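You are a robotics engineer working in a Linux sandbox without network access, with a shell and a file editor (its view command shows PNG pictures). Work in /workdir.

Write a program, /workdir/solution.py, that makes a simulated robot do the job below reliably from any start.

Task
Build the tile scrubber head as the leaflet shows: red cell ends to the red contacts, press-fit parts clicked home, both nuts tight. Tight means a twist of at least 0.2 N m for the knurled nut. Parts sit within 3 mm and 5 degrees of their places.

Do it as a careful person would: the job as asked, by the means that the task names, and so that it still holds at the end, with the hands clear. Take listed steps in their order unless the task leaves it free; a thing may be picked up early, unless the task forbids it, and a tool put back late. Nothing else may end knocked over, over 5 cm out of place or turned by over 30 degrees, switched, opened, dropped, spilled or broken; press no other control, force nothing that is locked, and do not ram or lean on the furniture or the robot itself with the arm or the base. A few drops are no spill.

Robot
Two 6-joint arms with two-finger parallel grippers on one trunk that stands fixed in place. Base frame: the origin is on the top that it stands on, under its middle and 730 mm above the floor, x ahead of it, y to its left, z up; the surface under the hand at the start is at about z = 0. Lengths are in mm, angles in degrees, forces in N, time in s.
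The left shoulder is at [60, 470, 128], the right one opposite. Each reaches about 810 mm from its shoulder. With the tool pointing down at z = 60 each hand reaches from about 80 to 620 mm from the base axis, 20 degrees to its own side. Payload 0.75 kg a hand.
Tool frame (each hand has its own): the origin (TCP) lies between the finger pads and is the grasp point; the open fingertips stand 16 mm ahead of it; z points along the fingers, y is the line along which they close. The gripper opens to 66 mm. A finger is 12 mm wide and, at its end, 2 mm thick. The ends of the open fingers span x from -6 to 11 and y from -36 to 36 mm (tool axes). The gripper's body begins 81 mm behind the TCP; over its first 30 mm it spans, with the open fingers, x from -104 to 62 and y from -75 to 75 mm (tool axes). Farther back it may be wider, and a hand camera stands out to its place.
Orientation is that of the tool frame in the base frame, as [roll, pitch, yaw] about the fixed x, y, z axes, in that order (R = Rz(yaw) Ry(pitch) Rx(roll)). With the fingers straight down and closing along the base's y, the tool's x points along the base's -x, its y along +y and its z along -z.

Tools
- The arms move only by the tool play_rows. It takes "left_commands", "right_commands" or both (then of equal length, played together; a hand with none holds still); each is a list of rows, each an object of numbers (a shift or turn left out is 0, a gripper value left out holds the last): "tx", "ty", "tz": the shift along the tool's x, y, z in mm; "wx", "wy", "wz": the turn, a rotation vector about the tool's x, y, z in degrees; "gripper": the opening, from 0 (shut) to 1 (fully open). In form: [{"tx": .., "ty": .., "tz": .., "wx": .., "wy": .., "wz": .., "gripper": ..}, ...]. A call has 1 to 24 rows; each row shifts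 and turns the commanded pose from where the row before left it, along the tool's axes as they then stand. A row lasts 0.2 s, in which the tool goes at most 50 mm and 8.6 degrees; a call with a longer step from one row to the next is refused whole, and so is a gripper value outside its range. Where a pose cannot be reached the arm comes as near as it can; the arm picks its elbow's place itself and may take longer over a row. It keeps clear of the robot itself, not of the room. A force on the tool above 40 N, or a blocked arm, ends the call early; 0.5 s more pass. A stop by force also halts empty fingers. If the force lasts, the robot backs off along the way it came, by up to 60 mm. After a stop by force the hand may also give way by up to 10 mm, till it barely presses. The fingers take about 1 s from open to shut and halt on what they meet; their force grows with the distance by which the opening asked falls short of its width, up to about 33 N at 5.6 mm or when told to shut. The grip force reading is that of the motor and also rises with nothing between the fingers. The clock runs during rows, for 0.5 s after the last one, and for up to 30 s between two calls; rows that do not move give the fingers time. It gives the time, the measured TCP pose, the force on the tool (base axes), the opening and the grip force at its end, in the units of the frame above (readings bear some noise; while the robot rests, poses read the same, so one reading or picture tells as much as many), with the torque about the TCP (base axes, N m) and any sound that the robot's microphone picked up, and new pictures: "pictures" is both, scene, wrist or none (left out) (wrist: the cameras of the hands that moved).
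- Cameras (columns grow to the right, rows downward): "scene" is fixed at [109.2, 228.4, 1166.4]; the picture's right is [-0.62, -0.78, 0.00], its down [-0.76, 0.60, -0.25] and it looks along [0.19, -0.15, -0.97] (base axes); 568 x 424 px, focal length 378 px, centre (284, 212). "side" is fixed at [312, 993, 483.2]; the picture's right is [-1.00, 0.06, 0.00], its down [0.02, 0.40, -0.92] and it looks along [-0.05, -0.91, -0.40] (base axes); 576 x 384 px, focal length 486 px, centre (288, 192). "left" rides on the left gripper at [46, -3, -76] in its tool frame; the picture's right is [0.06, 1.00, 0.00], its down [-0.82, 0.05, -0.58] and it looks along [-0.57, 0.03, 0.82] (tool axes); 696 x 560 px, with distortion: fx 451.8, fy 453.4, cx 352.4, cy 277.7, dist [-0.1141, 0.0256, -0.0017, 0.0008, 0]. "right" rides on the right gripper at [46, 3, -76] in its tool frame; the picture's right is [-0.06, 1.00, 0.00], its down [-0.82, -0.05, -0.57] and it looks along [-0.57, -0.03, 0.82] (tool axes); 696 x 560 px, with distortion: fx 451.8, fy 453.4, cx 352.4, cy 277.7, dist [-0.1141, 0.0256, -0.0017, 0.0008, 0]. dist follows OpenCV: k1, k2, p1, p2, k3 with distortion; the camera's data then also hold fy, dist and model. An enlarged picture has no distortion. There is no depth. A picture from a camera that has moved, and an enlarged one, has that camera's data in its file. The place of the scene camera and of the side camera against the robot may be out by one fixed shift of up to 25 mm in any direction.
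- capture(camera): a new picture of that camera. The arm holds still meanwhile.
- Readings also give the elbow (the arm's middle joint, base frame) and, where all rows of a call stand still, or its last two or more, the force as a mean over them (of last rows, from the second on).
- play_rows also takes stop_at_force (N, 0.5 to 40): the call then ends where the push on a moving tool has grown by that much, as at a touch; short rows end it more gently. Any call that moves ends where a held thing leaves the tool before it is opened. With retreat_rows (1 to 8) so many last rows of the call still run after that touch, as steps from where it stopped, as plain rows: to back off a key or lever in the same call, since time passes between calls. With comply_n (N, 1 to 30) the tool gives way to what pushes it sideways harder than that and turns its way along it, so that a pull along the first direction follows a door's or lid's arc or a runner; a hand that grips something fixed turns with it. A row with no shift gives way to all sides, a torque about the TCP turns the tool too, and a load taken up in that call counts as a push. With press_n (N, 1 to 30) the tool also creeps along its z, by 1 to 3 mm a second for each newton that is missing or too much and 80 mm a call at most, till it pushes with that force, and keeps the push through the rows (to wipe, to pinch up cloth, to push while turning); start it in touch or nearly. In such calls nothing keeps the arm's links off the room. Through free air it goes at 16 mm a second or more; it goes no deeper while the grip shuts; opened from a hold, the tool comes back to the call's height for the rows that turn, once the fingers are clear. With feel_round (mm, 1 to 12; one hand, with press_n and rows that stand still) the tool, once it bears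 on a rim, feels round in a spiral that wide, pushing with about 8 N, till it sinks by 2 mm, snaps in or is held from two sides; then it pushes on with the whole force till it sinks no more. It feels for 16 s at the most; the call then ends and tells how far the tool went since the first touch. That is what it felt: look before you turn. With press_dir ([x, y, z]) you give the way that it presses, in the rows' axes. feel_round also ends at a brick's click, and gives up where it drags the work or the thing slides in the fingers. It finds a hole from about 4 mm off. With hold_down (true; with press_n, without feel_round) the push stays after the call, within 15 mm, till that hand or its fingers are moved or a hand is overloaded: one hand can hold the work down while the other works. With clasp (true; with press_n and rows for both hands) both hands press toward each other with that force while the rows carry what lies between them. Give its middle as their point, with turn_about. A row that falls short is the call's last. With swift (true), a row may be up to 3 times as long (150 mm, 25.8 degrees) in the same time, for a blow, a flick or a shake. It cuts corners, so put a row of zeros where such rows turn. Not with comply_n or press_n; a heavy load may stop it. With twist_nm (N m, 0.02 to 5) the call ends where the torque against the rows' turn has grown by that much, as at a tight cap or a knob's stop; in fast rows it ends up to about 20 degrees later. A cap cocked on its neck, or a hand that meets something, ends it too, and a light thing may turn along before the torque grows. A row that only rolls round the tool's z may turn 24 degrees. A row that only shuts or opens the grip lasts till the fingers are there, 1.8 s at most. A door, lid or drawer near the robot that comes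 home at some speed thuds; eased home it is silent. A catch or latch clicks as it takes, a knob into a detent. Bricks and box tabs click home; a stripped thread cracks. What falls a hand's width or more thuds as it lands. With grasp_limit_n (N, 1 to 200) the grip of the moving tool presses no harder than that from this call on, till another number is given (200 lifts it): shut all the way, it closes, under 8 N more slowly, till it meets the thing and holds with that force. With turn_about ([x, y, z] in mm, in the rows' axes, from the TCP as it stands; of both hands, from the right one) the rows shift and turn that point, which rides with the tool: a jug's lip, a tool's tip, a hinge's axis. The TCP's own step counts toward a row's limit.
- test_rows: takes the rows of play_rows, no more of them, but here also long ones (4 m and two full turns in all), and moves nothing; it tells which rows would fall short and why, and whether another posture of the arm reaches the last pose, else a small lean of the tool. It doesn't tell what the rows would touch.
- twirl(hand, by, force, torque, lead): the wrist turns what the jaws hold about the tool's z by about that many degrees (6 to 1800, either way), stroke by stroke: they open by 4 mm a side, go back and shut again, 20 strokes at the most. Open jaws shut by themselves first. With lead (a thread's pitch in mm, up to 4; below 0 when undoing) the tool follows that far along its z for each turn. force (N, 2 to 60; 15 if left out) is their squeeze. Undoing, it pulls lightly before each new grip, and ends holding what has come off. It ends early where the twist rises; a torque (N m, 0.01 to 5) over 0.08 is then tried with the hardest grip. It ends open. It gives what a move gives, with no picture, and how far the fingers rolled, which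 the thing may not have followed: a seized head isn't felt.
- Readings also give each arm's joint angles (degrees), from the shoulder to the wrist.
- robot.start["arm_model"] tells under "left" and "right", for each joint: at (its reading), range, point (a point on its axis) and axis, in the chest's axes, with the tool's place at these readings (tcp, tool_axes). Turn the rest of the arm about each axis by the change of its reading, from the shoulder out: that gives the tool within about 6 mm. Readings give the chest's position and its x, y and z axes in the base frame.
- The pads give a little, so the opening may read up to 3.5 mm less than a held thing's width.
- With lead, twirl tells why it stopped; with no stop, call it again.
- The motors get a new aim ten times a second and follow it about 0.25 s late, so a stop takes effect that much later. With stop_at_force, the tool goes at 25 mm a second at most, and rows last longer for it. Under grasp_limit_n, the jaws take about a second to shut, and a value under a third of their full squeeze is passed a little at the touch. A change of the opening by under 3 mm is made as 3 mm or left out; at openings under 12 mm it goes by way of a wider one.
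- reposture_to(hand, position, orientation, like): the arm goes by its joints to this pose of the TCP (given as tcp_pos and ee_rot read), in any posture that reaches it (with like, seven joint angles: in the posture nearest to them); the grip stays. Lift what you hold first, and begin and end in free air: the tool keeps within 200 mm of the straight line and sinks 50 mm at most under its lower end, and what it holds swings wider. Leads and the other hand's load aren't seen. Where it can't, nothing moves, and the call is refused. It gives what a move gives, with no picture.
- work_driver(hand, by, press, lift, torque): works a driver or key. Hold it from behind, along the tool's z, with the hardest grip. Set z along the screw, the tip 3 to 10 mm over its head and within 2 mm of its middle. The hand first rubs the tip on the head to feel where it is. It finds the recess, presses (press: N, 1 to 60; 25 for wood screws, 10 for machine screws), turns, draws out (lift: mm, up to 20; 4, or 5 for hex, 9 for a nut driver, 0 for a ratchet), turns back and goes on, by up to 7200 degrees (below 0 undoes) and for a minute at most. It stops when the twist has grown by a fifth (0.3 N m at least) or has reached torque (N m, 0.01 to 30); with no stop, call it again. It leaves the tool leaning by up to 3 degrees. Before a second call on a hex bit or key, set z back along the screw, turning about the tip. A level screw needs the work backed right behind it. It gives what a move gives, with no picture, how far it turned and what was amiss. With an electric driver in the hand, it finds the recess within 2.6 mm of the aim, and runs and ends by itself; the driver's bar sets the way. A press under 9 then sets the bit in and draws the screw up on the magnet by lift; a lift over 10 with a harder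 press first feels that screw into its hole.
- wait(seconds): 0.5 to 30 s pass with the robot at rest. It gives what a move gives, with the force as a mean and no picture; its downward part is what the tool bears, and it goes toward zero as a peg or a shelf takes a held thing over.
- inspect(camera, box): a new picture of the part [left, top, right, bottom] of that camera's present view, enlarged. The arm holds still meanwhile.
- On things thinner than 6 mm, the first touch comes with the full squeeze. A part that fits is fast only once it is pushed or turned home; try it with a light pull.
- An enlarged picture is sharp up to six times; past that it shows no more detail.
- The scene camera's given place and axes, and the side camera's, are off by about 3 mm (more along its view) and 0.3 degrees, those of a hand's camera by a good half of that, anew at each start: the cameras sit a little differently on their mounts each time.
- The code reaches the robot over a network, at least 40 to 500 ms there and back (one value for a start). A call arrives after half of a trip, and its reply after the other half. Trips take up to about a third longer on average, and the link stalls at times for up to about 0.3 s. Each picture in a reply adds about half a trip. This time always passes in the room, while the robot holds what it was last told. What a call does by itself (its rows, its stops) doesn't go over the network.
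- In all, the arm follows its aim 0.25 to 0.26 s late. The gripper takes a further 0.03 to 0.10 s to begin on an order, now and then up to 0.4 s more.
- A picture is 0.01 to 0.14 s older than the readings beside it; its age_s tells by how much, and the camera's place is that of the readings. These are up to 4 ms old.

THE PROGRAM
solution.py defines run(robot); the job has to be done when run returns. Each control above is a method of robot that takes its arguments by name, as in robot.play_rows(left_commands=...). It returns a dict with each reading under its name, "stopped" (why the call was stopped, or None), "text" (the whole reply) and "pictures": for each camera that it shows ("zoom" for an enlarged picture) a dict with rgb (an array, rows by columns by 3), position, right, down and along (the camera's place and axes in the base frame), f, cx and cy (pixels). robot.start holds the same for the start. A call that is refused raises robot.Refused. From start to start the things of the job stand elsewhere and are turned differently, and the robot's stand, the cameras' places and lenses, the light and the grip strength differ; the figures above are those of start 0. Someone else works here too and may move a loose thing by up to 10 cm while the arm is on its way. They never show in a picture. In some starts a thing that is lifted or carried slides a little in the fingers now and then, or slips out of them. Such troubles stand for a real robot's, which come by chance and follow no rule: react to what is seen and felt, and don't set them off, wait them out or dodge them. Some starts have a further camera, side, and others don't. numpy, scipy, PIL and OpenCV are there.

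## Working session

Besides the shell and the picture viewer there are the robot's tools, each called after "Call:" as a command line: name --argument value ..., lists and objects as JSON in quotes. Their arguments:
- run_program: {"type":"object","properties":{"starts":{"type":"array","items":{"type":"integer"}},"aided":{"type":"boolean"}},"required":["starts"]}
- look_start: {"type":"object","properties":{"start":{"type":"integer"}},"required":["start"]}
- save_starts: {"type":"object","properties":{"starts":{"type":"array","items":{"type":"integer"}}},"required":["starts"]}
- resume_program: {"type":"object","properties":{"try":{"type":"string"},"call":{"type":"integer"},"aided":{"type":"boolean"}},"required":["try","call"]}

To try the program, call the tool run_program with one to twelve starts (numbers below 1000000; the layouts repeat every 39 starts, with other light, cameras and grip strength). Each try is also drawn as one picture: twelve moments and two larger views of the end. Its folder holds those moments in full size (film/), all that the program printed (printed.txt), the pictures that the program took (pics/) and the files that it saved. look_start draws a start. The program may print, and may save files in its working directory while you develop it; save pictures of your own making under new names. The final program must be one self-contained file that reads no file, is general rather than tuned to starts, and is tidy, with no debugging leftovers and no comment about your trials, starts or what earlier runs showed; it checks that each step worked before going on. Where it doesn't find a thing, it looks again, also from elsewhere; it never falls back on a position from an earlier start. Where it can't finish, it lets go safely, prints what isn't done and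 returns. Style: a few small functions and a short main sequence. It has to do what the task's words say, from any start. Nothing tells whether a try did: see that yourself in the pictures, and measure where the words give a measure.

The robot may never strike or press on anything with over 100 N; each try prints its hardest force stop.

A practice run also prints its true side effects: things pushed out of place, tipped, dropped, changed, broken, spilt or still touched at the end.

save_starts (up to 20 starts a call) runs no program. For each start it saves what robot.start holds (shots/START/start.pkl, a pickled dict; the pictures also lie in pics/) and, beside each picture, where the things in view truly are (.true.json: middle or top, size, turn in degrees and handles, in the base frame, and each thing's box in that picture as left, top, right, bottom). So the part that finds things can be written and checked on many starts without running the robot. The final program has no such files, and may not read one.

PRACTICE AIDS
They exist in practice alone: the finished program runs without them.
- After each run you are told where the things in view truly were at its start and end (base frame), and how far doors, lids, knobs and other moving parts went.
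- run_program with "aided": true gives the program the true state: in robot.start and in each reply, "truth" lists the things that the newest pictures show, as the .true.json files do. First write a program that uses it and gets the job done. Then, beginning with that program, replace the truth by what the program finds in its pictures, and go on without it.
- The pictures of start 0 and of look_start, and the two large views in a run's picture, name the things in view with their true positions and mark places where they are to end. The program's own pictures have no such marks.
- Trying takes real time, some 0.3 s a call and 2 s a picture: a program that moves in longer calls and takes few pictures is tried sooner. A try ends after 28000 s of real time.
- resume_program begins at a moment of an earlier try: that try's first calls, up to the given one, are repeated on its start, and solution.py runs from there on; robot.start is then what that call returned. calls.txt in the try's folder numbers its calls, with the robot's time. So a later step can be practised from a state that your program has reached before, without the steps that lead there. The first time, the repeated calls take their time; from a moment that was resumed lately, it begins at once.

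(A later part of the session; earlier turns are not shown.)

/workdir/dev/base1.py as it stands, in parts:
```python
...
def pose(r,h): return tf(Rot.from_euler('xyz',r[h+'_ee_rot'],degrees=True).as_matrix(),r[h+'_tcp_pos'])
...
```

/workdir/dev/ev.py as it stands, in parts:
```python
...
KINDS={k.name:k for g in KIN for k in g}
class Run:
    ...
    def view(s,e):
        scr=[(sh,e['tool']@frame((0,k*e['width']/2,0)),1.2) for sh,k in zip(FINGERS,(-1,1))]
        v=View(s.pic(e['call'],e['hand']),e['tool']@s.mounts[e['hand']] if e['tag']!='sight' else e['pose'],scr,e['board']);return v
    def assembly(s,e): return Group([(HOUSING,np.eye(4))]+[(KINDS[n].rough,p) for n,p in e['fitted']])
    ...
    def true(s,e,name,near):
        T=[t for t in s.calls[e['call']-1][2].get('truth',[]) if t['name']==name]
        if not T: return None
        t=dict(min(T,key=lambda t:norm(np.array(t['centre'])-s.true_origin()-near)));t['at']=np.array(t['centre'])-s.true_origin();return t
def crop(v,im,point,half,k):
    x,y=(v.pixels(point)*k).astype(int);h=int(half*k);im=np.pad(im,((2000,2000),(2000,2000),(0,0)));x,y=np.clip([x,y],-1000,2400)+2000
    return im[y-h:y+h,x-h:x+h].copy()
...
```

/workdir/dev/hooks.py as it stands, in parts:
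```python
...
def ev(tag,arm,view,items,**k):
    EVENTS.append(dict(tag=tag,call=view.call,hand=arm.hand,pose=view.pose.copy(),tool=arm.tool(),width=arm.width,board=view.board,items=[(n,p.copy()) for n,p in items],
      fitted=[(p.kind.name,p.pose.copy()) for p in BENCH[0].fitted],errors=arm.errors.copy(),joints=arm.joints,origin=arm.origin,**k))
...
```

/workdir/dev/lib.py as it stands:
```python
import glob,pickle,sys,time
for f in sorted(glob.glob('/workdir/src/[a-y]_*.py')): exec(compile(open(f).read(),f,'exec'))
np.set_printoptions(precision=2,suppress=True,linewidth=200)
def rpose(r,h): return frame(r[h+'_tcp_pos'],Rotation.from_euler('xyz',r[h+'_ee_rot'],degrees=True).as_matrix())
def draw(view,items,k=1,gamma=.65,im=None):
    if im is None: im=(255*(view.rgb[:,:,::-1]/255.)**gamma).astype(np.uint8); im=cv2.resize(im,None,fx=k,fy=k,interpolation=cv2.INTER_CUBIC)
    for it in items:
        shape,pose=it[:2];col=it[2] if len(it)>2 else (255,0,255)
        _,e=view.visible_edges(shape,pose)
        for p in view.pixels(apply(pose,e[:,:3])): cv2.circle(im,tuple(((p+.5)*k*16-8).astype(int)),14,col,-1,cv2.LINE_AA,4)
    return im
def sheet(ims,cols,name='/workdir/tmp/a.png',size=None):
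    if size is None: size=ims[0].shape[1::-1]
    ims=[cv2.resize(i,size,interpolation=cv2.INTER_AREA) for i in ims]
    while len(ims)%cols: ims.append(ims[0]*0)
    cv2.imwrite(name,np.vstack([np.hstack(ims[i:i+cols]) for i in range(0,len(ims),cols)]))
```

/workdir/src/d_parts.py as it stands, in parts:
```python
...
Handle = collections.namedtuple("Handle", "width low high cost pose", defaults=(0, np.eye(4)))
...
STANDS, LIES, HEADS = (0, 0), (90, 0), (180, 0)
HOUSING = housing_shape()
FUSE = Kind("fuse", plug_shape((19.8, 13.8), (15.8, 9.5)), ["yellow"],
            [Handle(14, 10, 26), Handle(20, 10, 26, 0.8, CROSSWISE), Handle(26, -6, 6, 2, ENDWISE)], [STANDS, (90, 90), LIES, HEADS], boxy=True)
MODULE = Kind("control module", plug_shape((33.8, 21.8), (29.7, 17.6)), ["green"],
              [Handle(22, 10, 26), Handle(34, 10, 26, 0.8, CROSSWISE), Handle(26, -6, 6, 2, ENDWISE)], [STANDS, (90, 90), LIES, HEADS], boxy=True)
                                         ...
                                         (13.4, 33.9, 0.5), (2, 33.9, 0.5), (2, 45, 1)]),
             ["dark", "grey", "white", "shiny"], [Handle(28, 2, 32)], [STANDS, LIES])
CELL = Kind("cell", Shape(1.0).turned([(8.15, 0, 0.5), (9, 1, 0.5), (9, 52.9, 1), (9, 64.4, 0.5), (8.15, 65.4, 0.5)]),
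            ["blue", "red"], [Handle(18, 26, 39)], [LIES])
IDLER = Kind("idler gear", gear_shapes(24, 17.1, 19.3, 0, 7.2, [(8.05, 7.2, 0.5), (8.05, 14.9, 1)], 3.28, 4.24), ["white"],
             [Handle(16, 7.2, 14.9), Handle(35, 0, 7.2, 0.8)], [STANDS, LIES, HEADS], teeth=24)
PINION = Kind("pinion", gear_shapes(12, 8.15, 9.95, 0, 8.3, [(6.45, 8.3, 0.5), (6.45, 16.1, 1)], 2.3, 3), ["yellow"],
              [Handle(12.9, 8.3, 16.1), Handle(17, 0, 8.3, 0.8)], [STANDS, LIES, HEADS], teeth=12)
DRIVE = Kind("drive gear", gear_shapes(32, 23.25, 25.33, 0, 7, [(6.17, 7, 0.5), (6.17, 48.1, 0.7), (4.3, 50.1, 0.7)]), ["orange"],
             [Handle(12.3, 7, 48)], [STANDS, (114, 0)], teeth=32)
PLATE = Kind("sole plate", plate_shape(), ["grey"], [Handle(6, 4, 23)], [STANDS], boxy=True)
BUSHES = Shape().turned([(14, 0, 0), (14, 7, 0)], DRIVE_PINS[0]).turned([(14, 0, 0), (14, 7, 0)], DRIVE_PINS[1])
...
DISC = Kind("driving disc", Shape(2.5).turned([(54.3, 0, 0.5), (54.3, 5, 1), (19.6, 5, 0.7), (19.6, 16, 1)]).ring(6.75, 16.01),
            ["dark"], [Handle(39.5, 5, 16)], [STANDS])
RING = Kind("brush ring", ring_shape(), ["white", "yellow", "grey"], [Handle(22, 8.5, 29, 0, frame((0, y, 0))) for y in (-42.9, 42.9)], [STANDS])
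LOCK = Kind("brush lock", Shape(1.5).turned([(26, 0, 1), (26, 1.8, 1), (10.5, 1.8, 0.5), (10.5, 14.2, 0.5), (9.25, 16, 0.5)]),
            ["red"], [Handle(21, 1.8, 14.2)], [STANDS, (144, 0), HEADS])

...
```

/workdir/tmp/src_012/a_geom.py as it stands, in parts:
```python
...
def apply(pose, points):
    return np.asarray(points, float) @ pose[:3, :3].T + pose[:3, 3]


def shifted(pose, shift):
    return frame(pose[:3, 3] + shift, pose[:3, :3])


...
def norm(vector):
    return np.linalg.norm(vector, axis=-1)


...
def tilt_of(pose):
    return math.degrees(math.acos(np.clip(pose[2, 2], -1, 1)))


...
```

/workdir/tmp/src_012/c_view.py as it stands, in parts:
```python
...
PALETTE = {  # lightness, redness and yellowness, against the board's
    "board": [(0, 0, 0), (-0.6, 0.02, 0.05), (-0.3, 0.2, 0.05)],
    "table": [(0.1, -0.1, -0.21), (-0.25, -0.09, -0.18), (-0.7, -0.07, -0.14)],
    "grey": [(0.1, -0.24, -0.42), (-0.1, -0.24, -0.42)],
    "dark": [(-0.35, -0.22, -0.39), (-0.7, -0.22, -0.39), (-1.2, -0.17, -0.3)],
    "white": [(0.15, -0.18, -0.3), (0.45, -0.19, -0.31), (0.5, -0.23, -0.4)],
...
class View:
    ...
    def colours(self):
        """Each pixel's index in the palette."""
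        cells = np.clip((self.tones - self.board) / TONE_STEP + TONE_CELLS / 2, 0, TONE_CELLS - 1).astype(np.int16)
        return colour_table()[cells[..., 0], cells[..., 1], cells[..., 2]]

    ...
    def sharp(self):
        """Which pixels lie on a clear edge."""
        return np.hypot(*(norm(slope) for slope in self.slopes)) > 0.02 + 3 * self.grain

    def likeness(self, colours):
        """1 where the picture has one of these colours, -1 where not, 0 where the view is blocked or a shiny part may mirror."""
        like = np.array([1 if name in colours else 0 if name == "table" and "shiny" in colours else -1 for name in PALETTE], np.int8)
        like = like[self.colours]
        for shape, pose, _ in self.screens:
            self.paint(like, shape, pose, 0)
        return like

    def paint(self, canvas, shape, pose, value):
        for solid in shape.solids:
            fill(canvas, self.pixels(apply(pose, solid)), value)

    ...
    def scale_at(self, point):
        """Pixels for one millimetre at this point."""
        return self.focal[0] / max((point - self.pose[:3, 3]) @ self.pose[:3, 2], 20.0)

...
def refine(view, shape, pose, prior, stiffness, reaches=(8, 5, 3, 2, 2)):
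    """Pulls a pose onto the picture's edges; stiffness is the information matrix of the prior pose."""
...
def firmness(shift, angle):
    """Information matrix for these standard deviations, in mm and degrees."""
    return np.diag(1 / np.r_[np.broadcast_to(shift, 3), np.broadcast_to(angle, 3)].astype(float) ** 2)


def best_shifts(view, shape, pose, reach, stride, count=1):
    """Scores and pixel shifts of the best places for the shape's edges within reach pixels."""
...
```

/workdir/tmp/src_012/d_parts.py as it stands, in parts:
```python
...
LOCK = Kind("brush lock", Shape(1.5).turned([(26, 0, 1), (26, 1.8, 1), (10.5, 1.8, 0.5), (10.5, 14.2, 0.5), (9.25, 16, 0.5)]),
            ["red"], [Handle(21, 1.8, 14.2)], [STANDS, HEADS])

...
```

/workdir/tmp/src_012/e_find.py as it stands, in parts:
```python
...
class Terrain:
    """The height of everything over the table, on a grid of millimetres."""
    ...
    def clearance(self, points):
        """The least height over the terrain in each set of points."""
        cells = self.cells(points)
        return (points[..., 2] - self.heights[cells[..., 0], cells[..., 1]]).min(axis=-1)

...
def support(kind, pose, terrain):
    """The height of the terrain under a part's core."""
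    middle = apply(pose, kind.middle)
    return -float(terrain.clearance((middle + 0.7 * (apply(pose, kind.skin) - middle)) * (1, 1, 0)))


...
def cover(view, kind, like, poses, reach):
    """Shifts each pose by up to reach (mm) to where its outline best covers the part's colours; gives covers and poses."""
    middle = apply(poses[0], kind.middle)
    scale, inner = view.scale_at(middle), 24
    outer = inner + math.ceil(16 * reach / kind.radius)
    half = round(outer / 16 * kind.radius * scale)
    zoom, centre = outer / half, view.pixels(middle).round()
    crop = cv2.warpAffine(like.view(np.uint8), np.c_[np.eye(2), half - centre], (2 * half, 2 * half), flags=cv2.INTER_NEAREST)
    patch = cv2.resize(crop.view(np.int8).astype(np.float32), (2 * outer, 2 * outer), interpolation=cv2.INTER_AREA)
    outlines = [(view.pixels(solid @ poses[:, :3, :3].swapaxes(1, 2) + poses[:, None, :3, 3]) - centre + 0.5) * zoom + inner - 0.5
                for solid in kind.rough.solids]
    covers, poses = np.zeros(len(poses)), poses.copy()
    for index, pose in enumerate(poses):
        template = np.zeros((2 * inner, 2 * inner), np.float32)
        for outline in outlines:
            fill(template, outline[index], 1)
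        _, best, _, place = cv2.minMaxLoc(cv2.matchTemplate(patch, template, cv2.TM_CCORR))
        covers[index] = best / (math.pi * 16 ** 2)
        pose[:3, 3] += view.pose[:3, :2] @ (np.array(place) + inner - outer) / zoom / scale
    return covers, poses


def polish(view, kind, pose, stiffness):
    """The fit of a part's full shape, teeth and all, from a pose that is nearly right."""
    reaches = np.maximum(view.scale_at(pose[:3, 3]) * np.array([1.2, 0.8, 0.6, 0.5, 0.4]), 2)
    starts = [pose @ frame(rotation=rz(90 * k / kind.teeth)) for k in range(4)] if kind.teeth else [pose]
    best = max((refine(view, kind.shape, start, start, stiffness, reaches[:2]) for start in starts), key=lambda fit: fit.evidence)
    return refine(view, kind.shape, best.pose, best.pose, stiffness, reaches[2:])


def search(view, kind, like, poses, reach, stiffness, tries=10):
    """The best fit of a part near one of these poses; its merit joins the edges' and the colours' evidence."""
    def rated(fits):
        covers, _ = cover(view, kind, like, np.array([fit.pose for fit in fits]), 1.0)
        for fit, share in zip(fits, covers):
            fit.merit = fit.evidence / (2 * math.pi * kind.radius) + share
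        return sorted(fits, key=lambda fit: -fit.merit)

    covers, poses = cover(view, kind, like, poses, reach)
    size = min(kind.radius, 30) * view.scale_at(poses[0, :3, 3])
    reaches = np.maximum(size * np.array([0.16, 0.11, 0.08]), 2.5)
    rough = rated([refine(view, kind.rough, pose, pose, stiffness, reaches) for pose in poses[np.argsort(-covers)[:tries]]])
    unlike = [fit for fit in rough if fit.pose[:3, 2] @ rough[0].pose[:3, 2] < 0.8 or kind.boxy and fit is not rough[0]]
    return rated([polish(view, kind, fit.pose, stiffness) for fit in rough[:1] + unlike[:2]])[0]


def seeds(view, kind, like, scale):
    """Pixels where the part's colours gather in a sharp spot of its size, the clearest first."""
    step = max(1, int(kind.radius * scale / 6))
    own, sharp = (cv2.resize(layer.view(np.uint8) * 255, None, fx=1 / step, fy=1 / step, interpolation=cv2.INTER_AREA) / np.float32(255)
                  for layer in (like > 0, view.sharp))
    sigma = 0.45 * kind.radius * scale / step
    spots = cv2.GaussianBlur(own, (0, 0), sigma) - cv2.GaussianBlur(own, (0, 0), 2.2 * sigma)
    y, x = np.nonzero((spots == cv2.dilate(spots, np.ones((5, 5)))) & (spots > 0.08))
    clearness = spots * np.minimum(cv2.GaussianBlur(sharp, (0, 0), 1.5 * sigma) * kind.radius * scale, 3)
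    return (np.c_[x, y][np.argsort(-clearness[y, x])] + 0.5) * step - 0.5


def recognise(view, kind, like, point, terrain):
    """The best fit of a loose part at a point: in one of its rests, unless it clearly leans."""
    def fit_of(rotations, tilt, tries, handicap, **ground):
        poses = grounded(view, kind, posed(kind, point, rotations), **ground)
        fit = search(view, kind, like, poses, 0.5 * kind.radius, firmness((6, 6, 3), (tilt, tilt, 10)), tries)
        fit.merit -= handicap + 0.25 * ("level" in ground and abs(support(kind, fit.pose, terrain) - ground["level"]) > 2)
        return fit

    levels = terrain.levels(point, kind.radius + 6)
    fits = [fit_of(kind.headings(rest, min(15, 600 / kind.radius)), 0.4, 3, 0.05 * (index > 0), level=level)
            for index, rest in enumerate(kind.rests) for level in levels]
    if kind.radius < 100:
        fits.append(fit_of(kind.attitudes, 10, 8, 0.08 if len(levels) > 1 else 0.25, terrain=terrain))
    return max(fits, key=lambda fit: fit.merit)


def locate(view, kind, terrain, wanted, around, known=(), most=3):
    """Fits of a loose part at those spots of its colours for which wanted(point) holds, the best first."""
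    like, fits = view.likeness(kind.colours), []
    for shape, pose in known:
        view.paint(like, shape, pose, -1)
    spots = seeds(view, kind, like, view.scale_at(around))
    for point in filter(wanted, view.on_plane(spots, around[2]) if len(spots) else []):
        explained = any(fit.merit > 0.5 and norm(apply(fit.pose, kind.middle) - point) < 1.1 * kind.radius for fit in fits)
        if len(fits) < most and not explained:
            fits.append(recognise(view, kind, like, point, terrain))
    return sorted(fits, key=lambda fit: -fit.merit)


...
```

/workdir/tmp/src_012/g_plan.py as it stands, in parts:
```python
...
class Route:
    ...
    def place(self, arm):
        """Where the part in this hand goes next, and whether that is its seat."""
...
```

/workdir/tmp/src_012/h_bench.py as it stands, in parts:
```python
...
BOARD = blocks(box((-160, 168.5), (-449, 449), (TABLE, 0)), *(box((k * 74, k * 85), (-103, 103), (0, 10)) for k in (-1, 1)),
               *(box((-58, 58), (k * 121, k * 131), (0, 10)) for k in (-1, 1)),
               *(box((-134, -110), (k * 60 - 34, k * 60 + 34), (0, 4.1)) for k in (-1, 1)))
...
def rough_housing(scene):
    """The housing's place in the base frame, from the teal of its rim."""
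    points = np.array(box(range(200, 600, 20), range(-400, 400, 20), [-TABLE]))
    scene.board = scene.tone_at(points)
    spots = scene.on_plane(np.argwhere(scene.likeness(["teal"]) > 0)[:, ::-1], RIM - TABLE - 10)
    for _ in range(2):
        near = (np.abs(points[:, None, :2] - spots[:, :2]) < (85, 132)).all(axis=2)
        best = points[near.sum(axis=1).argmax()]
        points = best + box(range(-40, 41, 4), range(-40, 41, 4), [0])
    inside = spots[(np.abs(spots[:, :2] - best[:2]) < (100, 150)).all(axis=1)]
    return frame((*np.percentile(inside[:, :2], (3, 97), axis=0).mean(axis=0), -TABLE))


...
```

```bash
cd /workdir; python3 - <<'E'
def edit(p,*pairs):
    s=open(p).read()
    for a,b in pairs:
        assert s.count(a)==1,(a,s.count(a));s=s.replace(a,b)
    open(p,'w').write(s)
edit('src/d_parts.py',("[STANDS, (144, 0), HEADS]","[STANDS, HEADS]"),("[Handle(12.9, 8.3, 16.1), Handle(17, 0, 8.3, 0.8)]","[Handle(16.6, 0, 8.3), Handle(12.9, 8.3, 16.1, 2)]"))
s=open('src/e_find.py').read()
i=s.index("def search(");j=s.index("def seeds(")
s=s[:i]+'''def rated(view, kind, like, fits):
    """The fits, the best first; their merit joins what the edges and the colours tell."""
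    covers, _ = cover(view, kind, like, np.array([fit.pose for fit in fits]), 1.0)
    for fit, share in zip(fits, covers):
        fit.cover = share
        fit.merit = fit.evidence / (2 * math.pi * kind.radius) + share + fit.score
    return sorted(fits, key=lambda fit: -fit.merit)


def best_from(view, kind, like, starts, stiffness):
    """The best fit of a part from these rough poses."""
    size = min(kind.radius, 30) * view.scale_at(starts[0][:3, 3])
    reaches = np.maximum(size * np.array([0.16, 0.11, 0.08]), 2.5)
    rough = rated(view, kind, like, [refine(view, kind.rough, pose, pose, stiffness, reaches) for pose in starts])
    unlike = [fit for fit in rough[1:] if fit.pose[:3, 2] @ rough[0].pose[:3, 2] < 0.8 or kind.boxy]
    return rated(view, kind, like, [polish(view, kind, fit.pose, stiffness) for fit in rough[:1] + unlike[:2]])[0]


def search(view, kind, like, poses, reach, stiffness, tries=10):
    """The best fit of a part within reach (mm) of one of these poses, led by its colours."""
    covers, poses = cover(view, kind, like, poses, reach)
    return best_from(view, kind, like, poses[np.argsort(-covers)[:tries]], stiffness)


def track(view, kind, like, pose, reach, stiffness):
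    """The best fit of a part within reach (mm) of this pose, led by its edges."""
    scale = view.scale_at(apply(pose, kind.middle))
    shifts = [view.pose[:3, :2] @ shift / scale for _, shift in best_shifts(view, kind.rough, pose, int(reach * scale), 3, 3)]
    return best_from(view, kind, like, [pose, *(shifted(pose, shift) for shift in shifts)], stiffness)


'''+s[j:]
open('src/e_find.py','w').write(s)
edit('src/e_find.py',('''        fit.merit -= handicap + 0.25 * ("level" in ground and abs(support(kind, fit.pose, terrain) - ground["level"]) > 2)
''','''        lowest = apply(fit.pose, kind.corners)
        astray = lowest[:, 2].min() - ground["level"] if "level" in ground else terrain.clearance(lowest)
        fit.merit -= handicap + 0.05 * max(0, abs(astray) - 3 * view.pose[2, 3] / 200)
        fit.merit -= 0.35 * ("level" in ground and abs(support(kind, fit.pose, terrain) - ground["level"]) > 2)
'''),("0.4, 3, 0.05 * (index > 0), level=level)","0.4, 3, 0.07 * (index > 0), level=level)"),("0.08 if len(levels) > 1 else 0.25","0.12 if len(levels) > 1 else 0.35"),
("fit.merit > 0.5 and","fit.merit > 0.9 and"))
E
cat > dev/tsight.py <<'E'
__name__='x'
exec(open('/workdir/dev/ev.py').read())
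TN={'cell':'battery cell'}
for name in sys.argv[1:]:
    R=Run(name)
    for e in R.events:
        if e['tag']!='sight': continue
        n,P=e['items'][0];K=KINDS[n];v=R.view(e);prior=e['prior'];m0=apply(prior,K.middle)
        floor=Terrain([(BOARD,np.eye(4)),*R.assembly(e).pieces,*[(PLATE.rough,p) for k,p in e['loose'] if k=='sole plate']])
        like=v.likeness(K.colours);t0=time.time()
        fits={'track':track(v,K,like,prior,12 if e['thorough'] else 6,firmness(3,3))};t1=time.time()
        if e['thorough']: fits['recog']=recognise(v,K,like,m0,floor)
        else: fits['searc']=search(v,K,like,prior[None],4.,firmness(2.5,2.5))
        out=''
        for k,f in fits.items():
            m=apply(f.pose,K.middle);t=R.true(e,TN.get(n,n),m)
            d=norm(t['at']-m) if t else 99
            out+=' | %s m%.2f s%.2f c%.2f d%2.0f t%3.0f'%(k,f.merit,f.score,getattr(f,'cover',0),min(d,99),tilt_of(f.pose))
        print('%-7s%4d %-8s%s%s'%(name,e['call'],n[-7:],'T' if e['thorough'] else ' ',' ' if e['ok'] else 'X'),out,'true',t and t['tilt'],'%.1f %.1f'%(t1-t0,time.time()-t1),flush=True)
E
(OMP_NUM_THREADS=1 python3 dev/tsight.py 012:0 012:1 012:2 012:3 012:6 > tmp/o1.txt 2>&1 &  OMP_NUM_THREADS=1 python3 dev/tsight.py 012:7 012:8 012:9 012:13 > tmp/o2.txt 2>&1; wait); cat tmp/o1.txt tmp/o2.txt | cut -c1-120
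```

```text
012:0    31 e plate TX  | track m1.33 s0.77 c0.21 d 1 t  0 | recog m0.59 s0.33 c0.20 d 5 t  0 true 0 0.1 0.2
012:0    68 e plate TX  | track m1.36 s0.77 c0.22 d 1 t  0 | recog m0.60 s0.32 c0.21 d 5 t  0 true 0 0.1 0.2
012:0    86 led nut T   | track m2.25 s0.78 c0.74 d99 t  1 | recog m2.10 s0.78 c0.71 d99 t  0 true 0 0.0 0.3
012:0    87 led nut     | track m2.20 s0.71 c0.77 d99 t  0 | searc m2.20 s0.71 c0.77 d99 t  0 true 0 0.0 0.0
012:0   125 led nut T   | track m2.41 s0.81 c0.79 d 2 t  1 | recog m2.35 s0.79 c0.78 d 3 t  0 true 0 0.0 0.3
012:0   126 led nut     | track m2.23 s0.71 c0.79 d 4 t  0 | searc m2.25 s0.71 c0.79 d 4 t  0 true 0 0.0 0.0
012:1    28 e plate T   | track m1.39 s0.78 c0.27 d 2 t  1 | recog m1.39 s0.78 c0.27 d 2 t  1 true 0 0.1 0.1
012:1    29 e plate  X  | track m1.02 s0.74 c0.13 d 1 t  1 | searc m0.18 s0.11 c0.13 d12 t  4 true 0 0.1 0.0
012:1    48 e plate T   | track m1.38 s0.78 c0.26 d 0 t  0 | recog m1.38 s0.78 c0.26 d 0 t  0 true 0 0.1 0.1
012:1    49 e plate  X  | track m1.02 s0.74 c0.13 d 1 t  1 | searc m0.18 s0.11 c0.13 d12 t  4 true 0 0.1 0.0
012:1    68 led nut T   | track m2.29 s0.66 c0.61 d 3 t179 | recog m2.22 s0.66 c0.62 d 2 t179 true 180 0.0 0.2
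012:1    69 led nut     | track m2.16 s0.66 c0.60 d 2 t179 | searc m2.16 s0.66 c0.60 d 2 t179 true 180 0.0 0.0
012:1    77 led nut T   | track m2.16 s0.69 c0.72 d 1 t 90 | recog m1.48 s0.35 c0.69 d 5 t 90 true 90 0.0 0.2
012:1    79 led nut T   | track m1.97 s0.67 c0.69 d 8 t 90 | recog m1.92 s0.63 c0.63 d 4 t 90 true 90 0.0 0.2
012:1    81 led nut T   | track m2.21 s0.69 c0.76 d 1 t 90 | recog m1.58 s0.38 c0.70 d 5 t 90 true 90 0.0 0.2
012:1    83 led nut T   | track m1.73 s0.63 c0.55 d 7 t 90 | recog m1.67 s0.63 c0.52 d 4 t 90 true 90 0.0 0.2
012:1   101 led nut T   | track m2.21 s0.69 c0.76 d 1 t 90 | recog m1.52 s0.37 c0.70 d 5 t 90 true 90 0.0 0.2
012:1   102 led nut     | track m2.10 s0.74 c0.66 d 2 t 90 | searc m2.10 s0.74 c0.66 d 2 t 90 true 90 0.0 0.0
012:1   114 led nut T   | track m2.06 s0.76 c0.64 d 2 t  2 | recog m2.02 s0.75 c0.63 d 2 t  0 true 0 0.0 0.2
012:1   115 led nut     | track m2.15 s0.74 c0.69 d 2 t  0 | searc m2.15 s0.74 c0.69 d 2 t  0 true 0 0.0 0.0
012:1   162 led nut T   | track m2.16 s0.75 c0.76 d99 t  0 | recog m2.18 s0.75 c0.75 d99 t  0 true 0 0.0 0.3
012:1   163 led nut     | track m2.10 s0.67 c0.78 d99 t  1 | searc m2.11 s0.67 c0.78 d99 t  1 true 0 0.0 0.0
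012:2    25 er gear TX  | track m1.13 s0.60 c-0.22 d 3 t 39 | recog m0.00 s0.25 c-0.03 d16 t 71 true 39 0.0 0.3
012:2    40 er gear T   | track m1.66 s0.54 c0.50 d 5 t 56 | recog m1.55 s0.54 c0.50 d 5 t 57 true 56 0.0 0.3
012:2    41 er gear     | track m1.51 s0.53 c0.32 d 5 t 57 | searc m1.50 s0.52 c0.32 d 5 t 57 true 56 0.0 0.0
012:2    74 er gear T   | track m0.66 s0.25 c0.51 d 2 t  3 | recog m0.24 s0.05 c0.82 d18 t180 true 39 0.0 0.3
012:2    75 er gear T   | track m0.71 s0.21 c0.57 d10 t151 | recog m0.92 s0.26 c0.65 d 6 t 41 true 39 0.0 0.4
012:2    77 er gear T   | track m0.81 s0.19 c0.77 d 8 t147 | recog m0.53 s0.07 c0.82 d16 t180 true 39 0.0 0.3
012:2    79 er gear T   | track m0.86 s0.28 c0.54 d 8 t170 | recog m1.93 s0.61 c0.62 d 3 t 38 true 39 0.0 0.3
012:2    80 er gear     | track m1.74 s0.55 c0.40 d 3 t 38 | searc m1.73 s0.55 c0.40 d 3 t 38 true 39 0.0 0.0
012:2    89 led nut T   | track m1.79 s0.58 c0.40 d 1 t 90 | recog m1.72 s0.57 c0.42 d 1 t 90 true 90 0.0 0.3
012:2    90 led nut     | track m1.85 s0.59 c0.53 d 2 t 90 | searc m1.86 s0.58 c0.53 d 2 t 90 true 90 0.0 0.0
012:2   101 led nut T   | track m1.60 s0.59 c0.30 d 1 t 91 | recog m1.50 s0.58 c0.32 d 1 t 90 true 90 0.0 0.2
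012:2   102 led nut     | track m1.57 s0.62 c0.33 d 1 t 90 | searc m1.59 s0.63 c0.33 d 1 t 90 true 90 0.0 0.0
012:2   114 led nut T   | track m1.77 s0.67 c0.55 d 2 t  1 | recog m1.78 s0.68 c0.56 d 2 t  0 true 0 0.0 0.2
012:2   115 led nut T   | track m1.85 s0.69 c0.59 d 3 t  1 | recog m1.80 s0.68 c0.59 d 3 t  0 true 0 0.0 0.2
012:2   116 led nut     | track m1.75 s0.64 c0.57 d 1 t  1 | searc m1.75 s0.64 c0.57 d 1 t  1 true 0 0.0 0.0
012:3    26 fuse    T   | track m1.85 s0.64 c0.55 d 3 t 90 | recog m1.78 s0.63 c0.55 d 3 t 90 true 90 0.0 0.4
012:3    27 fuse    T   | track m1.79 s0.63 c0.51 d 2 t 93 | recog m1.74 s0.63 c0.51 d 3 t 91 true 90 0.0 0.4
012:3    28 fuse        | track m1.60 s0.61 c0.46 d 3 t 88 | searc m1.60 s0.61 c0.46 d 3 t 88 true 90 0.0 0.0
012:3    43 fuse    T   | track m1.02 s0.55 c0.25 d16 t  2 | recog m1.57 s0.66 c0.46 d 3 t 90 true 90 0.0 0.4
012:3    46 fuse    T   | track m1.58 s0.67 c0.41 d 6 t 90 | recog m1.27 s0.65 c0.40 d 6 t 90 true 90 0.0 0.4
012:3    47 fuse        | track m1.35 s0.58 c0.34 d 3 t 88 | searc m1.36 s0.58 c0.34 d 3 t 88 true 90 0.0 0.0
012:3    56 fuse    T   | track m1.25 s0.67 c0.12 d 4 t 90 | recog m1.23 s0.71 c0.13 d 3 t 90 true 90 0.0 0.4
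012:3    57 fuse        | track m1.21 s0.66 c0.09 d 5 t 89 | searc m1.24 s0.67 c0.09 d 4 t 90 true 90 0.0 0.0
012:3    67 fuse    T   | track m1.48 s0.78 c0.30 d 3 t  1 | recog m1.48 s0.78 c0.30 d 3 t  0 true 0 0.0 0.4
012:3    68 fuse        | track m1.45 s0.71 c0.35 d 3 t  3 | searc m1.45 s0.71 c0.35 d 3 t  3 true 0 0.0 0.0
012:3    86  module T   | track m1.70 s0.84 c0.41 d 2 t  2 | recog m1.70 s0.83 c0.41 d 2 t  1 true 0 0.0 0.4
012:3    87  module     | track m1.75 s0.82 c0.37 d 2 t  1 | searc m1.74 s0.82 c0.36 d 2 t  1 true 0 0.0 0.0
012:6    24 fuse    T   | track m1.64 s0.74 c0.44 d 7 t 89 | recog m1.52 s0.68 c0.47 d 4 t 91 true 90 0.0 0.4
012:6    25 fuse        | track m1.69 s0.71 c0.45 d 2 t 87 | searc m1.69 s0.71 c0.45 d 2 t 87 true 90 0.0 0.0
012:6    35 fuse    T   | track m1.55 s0.74 c0.26 d 3 t 91 | recog m1.47 s0.74 c0.25 d 3 t 90 true 90 0.0 0.4
012:6    36 fuse        | track m1.61 s0.67 c0.42 d 3 t 89 | searc m1.55 s0.68 c0.36 d 4 t 90 true 90 0.0 0.0
012:6    47 fuse    T   | track m1.50 s0.81 c0.24 d 3 t  1 | recog m1.51 s0.81 c0.24 d 3 t  0 true 0 0.0 0.4
012:6    48 fuse        | track m1.63 s0.75 c0.36 d 3 t  0 | searc m1.63 s0.75 c0.36 d 3 t  0 true 0 0.0 0.0
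012:6    62 cell    T   | track m1.45 s0.75 c0.27 d 3 t 86 | recog m1.41 s0.73 c0.25 d 1 t 89 true 5 0.0 0.2
012:6    63 cell        | track m1.22 s0.67 c0.21 d 1 t 88 | searc m1.24 s0.68 c0.20 d 1 t 89 true 5 0.0 0.0
012:6    73 er gear T   | track m1.90 s0.66 c0.32 d 2 t  1 | recog m1.89 s0.65 c0.32 d 2 t  0 true 0 0.0 0.2
012:6    74 er gear  X  | track m0.84 s0.65 c-0.73 d 1 t  0 | searc m-0.95 s0.09 c-0.71 d 8 t  3 true 0 0.0 0.0
012:6    87 er gear T   | track m1.57 s0.65 c0.03 d 2 t  1 | recog m1.56 s0.64 c0.03 d 2 t  0 true 0 0.0 0.2
012:6    88 er gear  X  | track m0.80 s0.65 c-0.75 d 0 t  1 | searc m-0.82 s0.15 c-0.72 d 4 t  1 true 0 0.0 0.0
012:7    25 ve gear TX  | track m-0.40 s0.04 c-0.14 d58 t  1 | recog m-0.52 s0.06 c-0.04 d50 t  0 true 0 0.1 0.3
012:7    41 ve gear T   | track m1.59 s0.65 c0.35 d 2 t  0 | recog m1.59 s0.65 c0.35 d 2 t  0 true 0 0.1 0.2
012:7    42 ve gear     | track m1.46 s0.61 c0.34 d 2 t  0 | searc m1.46 s0.61 c0.34 d 2 t  0 true 0 0.1 0.0
012:7    51 ve gear T   | track m1.46 s0.60 c0.34 d 3 t 34 | recog m1.20 s0.57 c0.34 d 4 t 31 true 34 0.1 0.4
012:7    52 ve gear     | track m1.51 s0.68 c0.32 d 4 t 34 | searc m1.51 s0.68 c0.32 d 4 t 34 true 34 0.0 0.0
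012:8    29 ve gear T   | track m1.54 s0.64 c0.36 d 1 t  0 | recog m1.54 s0.64 c0.35 d 1 t  0 true 0 0.1 0.2
012:8    30 ve gear     | track m1.42 s0.55 c0.35 d 1 t  0 | searc m1.42 s0.56 c0.35 d 1 t  0 true 0 0.0 0.0
012:8    42 ve gear T   | track m1.28 s0.54 c0.37 d 2 t  0 | recog m1.28 s0.54 c0.37 d 1 t  0 true 0 0.1 0.2
012:8    43 ve gear     | track m1.39 s0.55 c0.37 d 2 t  1 | searc m1.39 s0.55 c0.37 d 2 t  1 true 0 0.1 0.0
012:8    53 e plate T   | track m1.35 s0.78 c0.22 d 2 t  0 | recog m1.35 s0.78 c0.22 d 2 t  0 true 0 0.1 0.1
012:8    54 e plate  X  | track m0.97 s0.70 c0.08 d 2 t  0 | searc m0.38 s0.29 c0.08 d 6 t  1 true 0 0.1 0.0
012:8    71 e plate T   | track m1.31 s0.78 c0.19 d 2 t  0 | recog m1.31 s0.78 c0.19 d 2 t  0 true 0 0.1 0.1
012:8    72 e plate  X  | track m0.94 s0.68 c0.08 d 2 t  0 | searc m0.94 s0.68 c0.08 d 2 t  0 true 0 0.1 0.0
012:8    89 ng disc T   | track m2.07 s0.75 c0.73 d 1 t  0 | recog m2.05 s0.75 c0.73 d 1 t  0 true 0 0.0 0.1
012:8    90 ng disc     | track m1.82 s0.67 c0.69 d 1 t  0 | searc m1.82 s0.67 c0.69 d 1 t  0 true 0 0.0 0.0
012:8   108 sh ring T   | track m1.27 s0.57 c0.30 d 2 t  2 | recog m1.22 s0.55 c0.29 d 2 t  1 true 0 0.1 0.1
012:8   109 sh ring     | track m1.03 s0.57 c0.22 d 1 t  2 | searc m1.04 s0.57 c0.22 d 1 t  2 true 0 0.0 0.0
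012:8   124 sh lock T   | track m2.24 s0.74 c0.80 d 3 t  2 | recog m2.23 s0.73 c0.79 d 3 t  0 true 0 0.0 0.1
012:8   140 sh lock T   | track m2.19 s0.73 c0.80 d 2 t  2 | recog m2.19 s0.73 c0.79 d 2 t  0 true 0 0.0 0.1
012:9    26 motor   T   | track m0.49 s0.27 c0.26 d11 t169 | recog m1.40 s0.62 c0.33 d 4 t 90 true 90 0.0 0.3
012:9    27 motor   TX  | track m1.15 s0.51 c0.25 d 1 t 91 | recog m0.24 s0.17 c0.40 d 9 t 90 true 90 0.0 0.3
012:9    52 motor   T   | track m0.66 s0.31 c0.29 d99 t 95 | recog m0.17 s0.26 c0.61 d99 t105 true 90 0.0 0.3
012:9    53 motor       | track m0.72 s0.19 c0.60 d99 t108 | searc m0.66 s0.16 c0.62 d99 t108 true 90 0.0 0.0
012:9    73 er gear T   | track m1.15 s0.62 c-0.28 d 1 t  1 | recog m1.16 s0.62 c-0.28 d 1 t  0 true 0 0.0 0.2
012:9    74 er gear T   | track m2.17 s0.65 c0.65 d 1 t  0 | recog m2.19 s0.65 c0.65 d 1 t  0 true 0 0.0 0.2
012:9    75 er gear     | track m1.46 s0.63 c0.01 d 2 t  0 | searc m1.46 s0.63 c0.01 d 2 t  0 true 0 0.0 0.0
012:9    94 er gear T   | track m1.52 s0.64 c0.02 d 2 t  1 | recog m1.51 s0.64 c0.01 d 2 t  0 true 0 0.0 0.2
012:9    95 er gear T   | track m2.12 s0.64 c0.64 d 2 t  0 | recog m2.12 s0.64 c0.64 d 2 t  0 true 0 0.0 0.2
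012:9    96 er gear     | track m1.08 s0.57 c-0.29 d 2 t  0 | searc m1.07 s0.57 c-0.29 d 2 t  0 true 0 0.0 0.0
012:9   105 er gear T   | track m2.19 s0.67 c0.58 d 1 t  0 | recog m2.22 s0.67 c0.58 d 1 t  0 true 0 0.0 0.3
012:9   106 er gear     | track m1.26 s0.58 c-0.13 d 2 t  0 | searc m1.26 s0.58 c-0.13 d 2 t  0 true 0 0.1 0.0
012:9   115 pinion  T   | track m1.80 s0.59 c0.51 d 2 t  1 | recog m1.80 s0.59 c0.50 d 2 t  0 true 0 0.0 0.2
012:9   116 pinion      | track m1.58 s0.58 c0.37 d 1 t  2 | searc m1.59 s0.58 c0.37 d 1 t  2 true 0 0.0 0.0
012:13   28 motor   T   | track m1.28 s0.51 c0.37 d 2 t 91 | recog m1.20 s0.50 c0.37 d 2 t 91 true 90 0.1 0.2
012:13   29 motor       | track m1.22 s0.48 c0.37 d 3 t 90 | searc m0.95 s0.37 c0.37 d 4 t 90 true 90 0.0 0.0
012:13   39 motor   T   | track m1.29 s0.59 c0.37 d 4 t  2 | recog m1.24 s0.58 c0.37 d 4 t  0 true 0 0.0 0.2
012:13   40 motor       | track m1.14 s0.52 c0.36 d 1 t  1 | searc m1.14 s0.51 c0.36 d 1 t  1 true 0 0.0 0.0
012:13   63 motor   TX  | track m0.97 s0.47 c0.16 d 2 t 90 | recog m0.46 s0.37 c0.20 d 7 t139 true 90 0.1 0.3
012:13   81 cell    T   | track m1.32 s0.67 c0.28 d 5 t 96 | recog m1.23 s0.64 c0.26 d 1 t 91 true 11 0.0 0.3
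012:13   82 cell        | track m1.11 s0.58 c0.22 d 2 t 93 | searc m1.12 s0.58 c0.23 d 2 t 93 true 11 0.0 0.0
```

```bash
cd /workdir; cat > tmp/col.py <<'E'
__name__='x'
exec(open('/workdir/dev/ev.py').read())
names=list(PALETTE);ims=[]
for spec in '012:2:25 012:2:74 012:6:74 012:9:96 012:9:27 012:13:63 012:9:52 012:3:56 012:1:77 012:7:25'.split():
    name,c=spec.rsplit(':',1);R=Run(name);e=[e for e in R.events if e['call']==int(c) and e['tag']=='sight'][0]
    K=KINDS[e['items'][0][0]];v=R.view(e);f=track(v,K,v.likeness(K.colours),e['prior'],12,firmness(3,3))
    m=np.zeros(v.rgb.shape[:2],np.uint8);v.paint(m,K.rough,f.pose,1)
    h=np.bincount(v.colours[m>0],minlength=11)/m.sum();print(spec,K.name,{names[i]:round(x,2) for i,x in enumerate(h) if x>.05},np.median(v.tones[m>0]-v.board,axis=0))
    im=draw(v,[],1);ims.append(crop(v,im,apply(f.pose,K.middle),150,1))
sheet(ims,5,size=(340,340))
E
python3 tmp/col.py | cut -c1-200
```

```text
012:2:25 idler gear {'grey': np.float64(0.56), 'dark': np.float64(0.06), 'white': np.float64(0.37)} [ 0.22 -0.22 -0.37]
012:2:74 idler gear {'dark': np.float64(0.15), 'white': np.float64(0.78)} [ 0.11 -0.21 -0.34]
012:6:74 idler gear {'table': np.float64(0.07), 'grey': np.float64(0.14), 'dark': np.float64(0.75)} [-0.25 -0.21 -0.34]
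012:9:96 idler gear {'table': np.float64(0.08), 'grey': np.float64(0.41), 'dark': np.float64(0.19), 'white': np.float64(0.32)} [-0.06 -0.21 -0.34]
012:9:27 motor {'board': np.float64(0.21), 'table': np.float64(0.17), 'dark': np.float64(0.59)} [-0.41 -0.19 -0.32]
012:13:63 motor {'board': np.float64(0.09), 'table': np.float64(0.2), 'grey': np.float64(0.15), 'dark': np.float64(0.41), 'teal': np.float64(0.11)} [-0.49 -0.22 -0.41]
012:9:52 motor {'grey': np.float64(0.33), 'dark': np.float64(0.37), 'teal': np.float64(0.3)} [-0.86 -0.29 -0.49]
012:3:56 fuse {'board': np.float64(0.33), 'yellow': np.float64(0.65)} [-0.52  0.01  0.62]
012:1:77 knurled nut {'board': np.float64(0.05), 'yellow': np.float64(0.95)} [-0.81  0.18  0.92]
012:7:25 drive gear {'board': np.float64(0.7), 'orange': np.float64(0.26)} [-0.04 -0.   -0.04]
```

View /workdir/tmp/a.png

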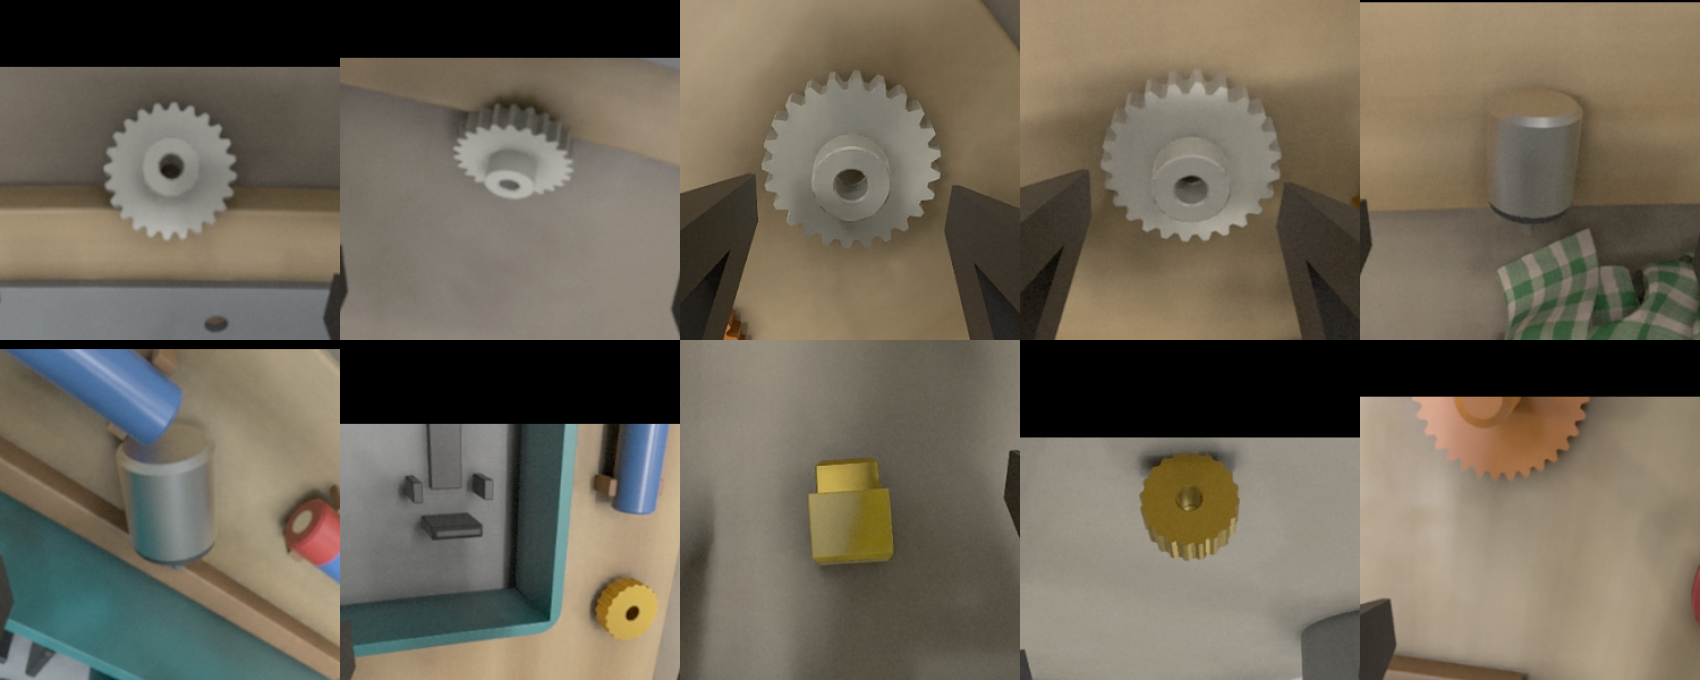

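```bash
cd /workdir; cat > dev/ed.py <<'E'
def edit(p,*pairs):
    p='/workdir/'+p;s=open(p).read()
    for a,b in pairs:
        assert s.count(a)==1,(a,s.count(a));s=s.replace(a,b)
    open(p,'w').write(s)
def swap(p,start,end,new):
    p='/workdir/'+p;s=open(p).read();i=s.index(start);j=s.index(end,i+1) if end else len(s)
    open(p,'w').write(s[:i]+new+s[j:])
E
python3 - <<'E'
exec(open('/workdir/dev/ed.py').read())
swap('src/c_view.py','    def likeness(','    def paint(','''    def likeness(self, colours):
        """Each pixel's value in a table of colours, -1 for other colours and 0 where the view is blocked."""
        like = np.array([colours.get(name, -1) for name in PALETTE], np.float32)[self.colours]
        for shape, pose, _ in self.screens:
            self.paint(like, shape, pose, 0)
        return like

''')
s=open('src/d_parts.py').read()
import re
s=s.replace('["yellow"]','dict(yellow=1)').replace('["green"]','dict(green=1)').replace('["dark", "grey", "white", "shiny"]','dict(dark=1, grey=1, white=1, table=0, board=-0.7, teal=-0.5)')
s=s.replace('["blue", "red"]','dict(blue=1, red=1)').replace('["white"]','dict(white=1, grey=0.6, dark=0.3)').replace('["orange"]','dict(orange=1)').replace('["grey"]','dict(grey=1)')
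s=s.replace('["dark"]','dict(dark=1)').replace('["white", "yellow", "grey"]','dict(white=1, yellow=1, grey=1, dark=0)').replace('["red"]','dict(red=1)')
open('src/d_parts.py','w').write(s)
edit('src/h_bench.py',('scene.likeness(["teal"])','scene.likeness(dict(teal=1))'))
edit('src/e_find.py',('''    crop = cv2.warpAffine(like.view(np.uint8), np.c_[np.eye(2), half - centre], (2 * half, 2 * half), flags=cv2.INTER_NEAREST)
    patch = cv2.resize(crop.view(np.int8).astype(np.float32), (2 * outer, 2 * outer), interpolation=cv2.INTER_AREA)
''','''    crop = cv2.warpAffine(like, np.c_[np.eye(2), half - centre], (2 * half, 2 * half), flags=cv2.INTER_NEAREST)
    patch = cv2.resize(crop, (2 * outer, 2 * outer), interpolation=cv2.INTER_AREA)
'''),('''    own, sharp = (cv2.resize(layer.view(np.uint8) * 255, None, fx=1 / step, fy=1 / step, interpolation=cv2.INTER_AREA) / np.float32(255)
                  for layer in (like > 0, view.sharp))
''','''    own, sharp = (cv2.resize(layer, None, fx=1 / step, fy=1 / step, interpolation=cv2.INTER_AREA) for layer in (like.clip(0), view.sharp))
'''))
edit('src/c_view.py',('''        """Which pixels lie on a clear edge."""
        return np.hypot(*(norm(slope) for slope in self.slopes)) > 0.02 + 3 * self.grain''','''        """1 where a pixel lies on a clear edge."""
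        return np.float32(np.hypot(*(norm(slope) for slope in self.slopes)) > 0.02 + 3 * self.grain)'''))
swap('src/e_find.py','def search(','def seeds(','''def on_edges(view, kind, pose, reach, count):
    """Scores and poses of the best places within reach (mm) for a part's edges."""
    scale = view.scale_at(apply(pose, kind.middle))
    stride = 2 + (scale > 2) + (reach * scale > 45)
    return [(score, shifted(pose, view.pose[:3, :2] @ shift / scale))
            for score, shift in best_shifts(view, kind.rough, pose, int(reach * scale), stride, count)]


def search(view, kind, like, poses, reach, stiffness, tries):
    """The best fit of a part within reach (mm) of one of these poses, led first by its colours."""
    covers, poses = cover(view, kind, like, poses, reach)
    places = [(score + 0.3 * covers[index], pose) for index in np.argsort(-covers)[:8 * tries]
              for score, pose in on_edges(view, kind, poses[index], 2 + 0.12 * kind.radius, 1)]
    places.sort(key=lambda place: -place[0])
    return best_from(view, kind, like, [poses[covers.argmax()], *(pose for _, pose in places[:tries])], stiffness)


def track(view, kind, like, pose, reach, stiffness):
    """The best fit of a part within reach (mm) of this pose, led by its edges."""
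    return best_from(view, kind, like, [pose, *(place for _, place in on_edges(view, kind, pose, reach, 3))], stiffness)


''')
edit('dev/tsight.py',("firmness(2.5,2.5))","firmness(2.5,2.5),1)"),("if e['tag']!='sight': continue","if e['tag']!='sight' or not e['thorough']: continue"),("        print('%-7s","        if abs(fits['track'].merit-fits['recog'].merit)>.2 or fits['recog'].score<.5: print('%-7s"))
E
(OMP_NUM_THREADS=1 python3 dev/tsight.py 012:0 012:1 012:2 012:3 012:6 > tmp/o1.txt 2>&1 &  OMP_NUM_THREADS=1 python3 dev/tsight.py 012:7 012:8 012:9 012:13 > tmp/o2.txt 2>&1; wait); cat tmp/o1.txt tmp/o2.txt | cut -c1-120
```

```text
012:2    74 er gear T   | track m0.84 s0.25 c0.70 d 2 t  3 | recog m0.44 s0.18 c0.86 d19 t131 true 39 0.0 0.6
012:2    75 er gear T   | track m0.79 s0.21 c0.66 d10 t151 | recog m2.04 s0.59 c0.75 d 3 t 38 true 39 0.0 0.5
012:2    77 er gear T   | track m0.86 s0.19 c0.83 d 8 t147 | recog m0.86 s0.21 c0.85 d 8 t161 true 39 0.0 0.5
012:2    79 er gear T   | track m1.00 s0.28 c0.67 d 8 t170 | recog m2.05 s0.61 c0.73 d 3 t 38 true 39 0.0 0.6
012:3    43 fuse    T   | track m1.02 s0.55 c0.25 d16 t  2 | recog m1.57 s0.66 c0.46 d 3 t 90 true 90 0.0 0.6
012:3    46 fuse    T   | track m1.58 s0.67 c0.41 d 6 t 90 | recog m1.27 s0.65 c0.40 d 6 t 90 true 90 0.0 0.6
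012:6    24 fuse    T   | track m1.64 s0.74 c0.44 d 7 t 89 | recog m1.35 s0.71 c0.45 d 6 t 90 true 90 0.0 0.6
012:7    25 ve gear TX  | track m-0.40 s0.04 c-0.14 d58 t  1 | recog m-0.57 s0.11 c0.07 d53 t114 true 0 0.1 0.5
012:7    51 ve gear T   | track m1.46 s0.60 c0.34 d 3 t 34 | recog m1.20 s0.57 c0.34 d 4 t 31 true 34 0.1 0.6
012:9    26 motor   T   | track m0.50 s0.27 c0.27 d11 t169 | recog m1.40 s0.62 c0.34 d 4 t 90 true 90 0.1 0.5
012:9    27 motor   TX  | track m1.18 s0.51 c0.29 d 1 t 91 | recog m0.40 s0.33 c0.42 d18 t 90 true 90 0.0 0.5
012:9    52 motor   T   | track m0.72 s0.31 c0.36 d99 t 95 | recog m0.73 s0.26 c0.61 d99 t108 true 90 0.0 0.7
012:13   63 motor   TX  | track m1.02 s0.47 c0.21 d 2 t 90 | recog m0.95 s0.47 c0.21 d 2 t 90 true 90 0.1 0.6
```

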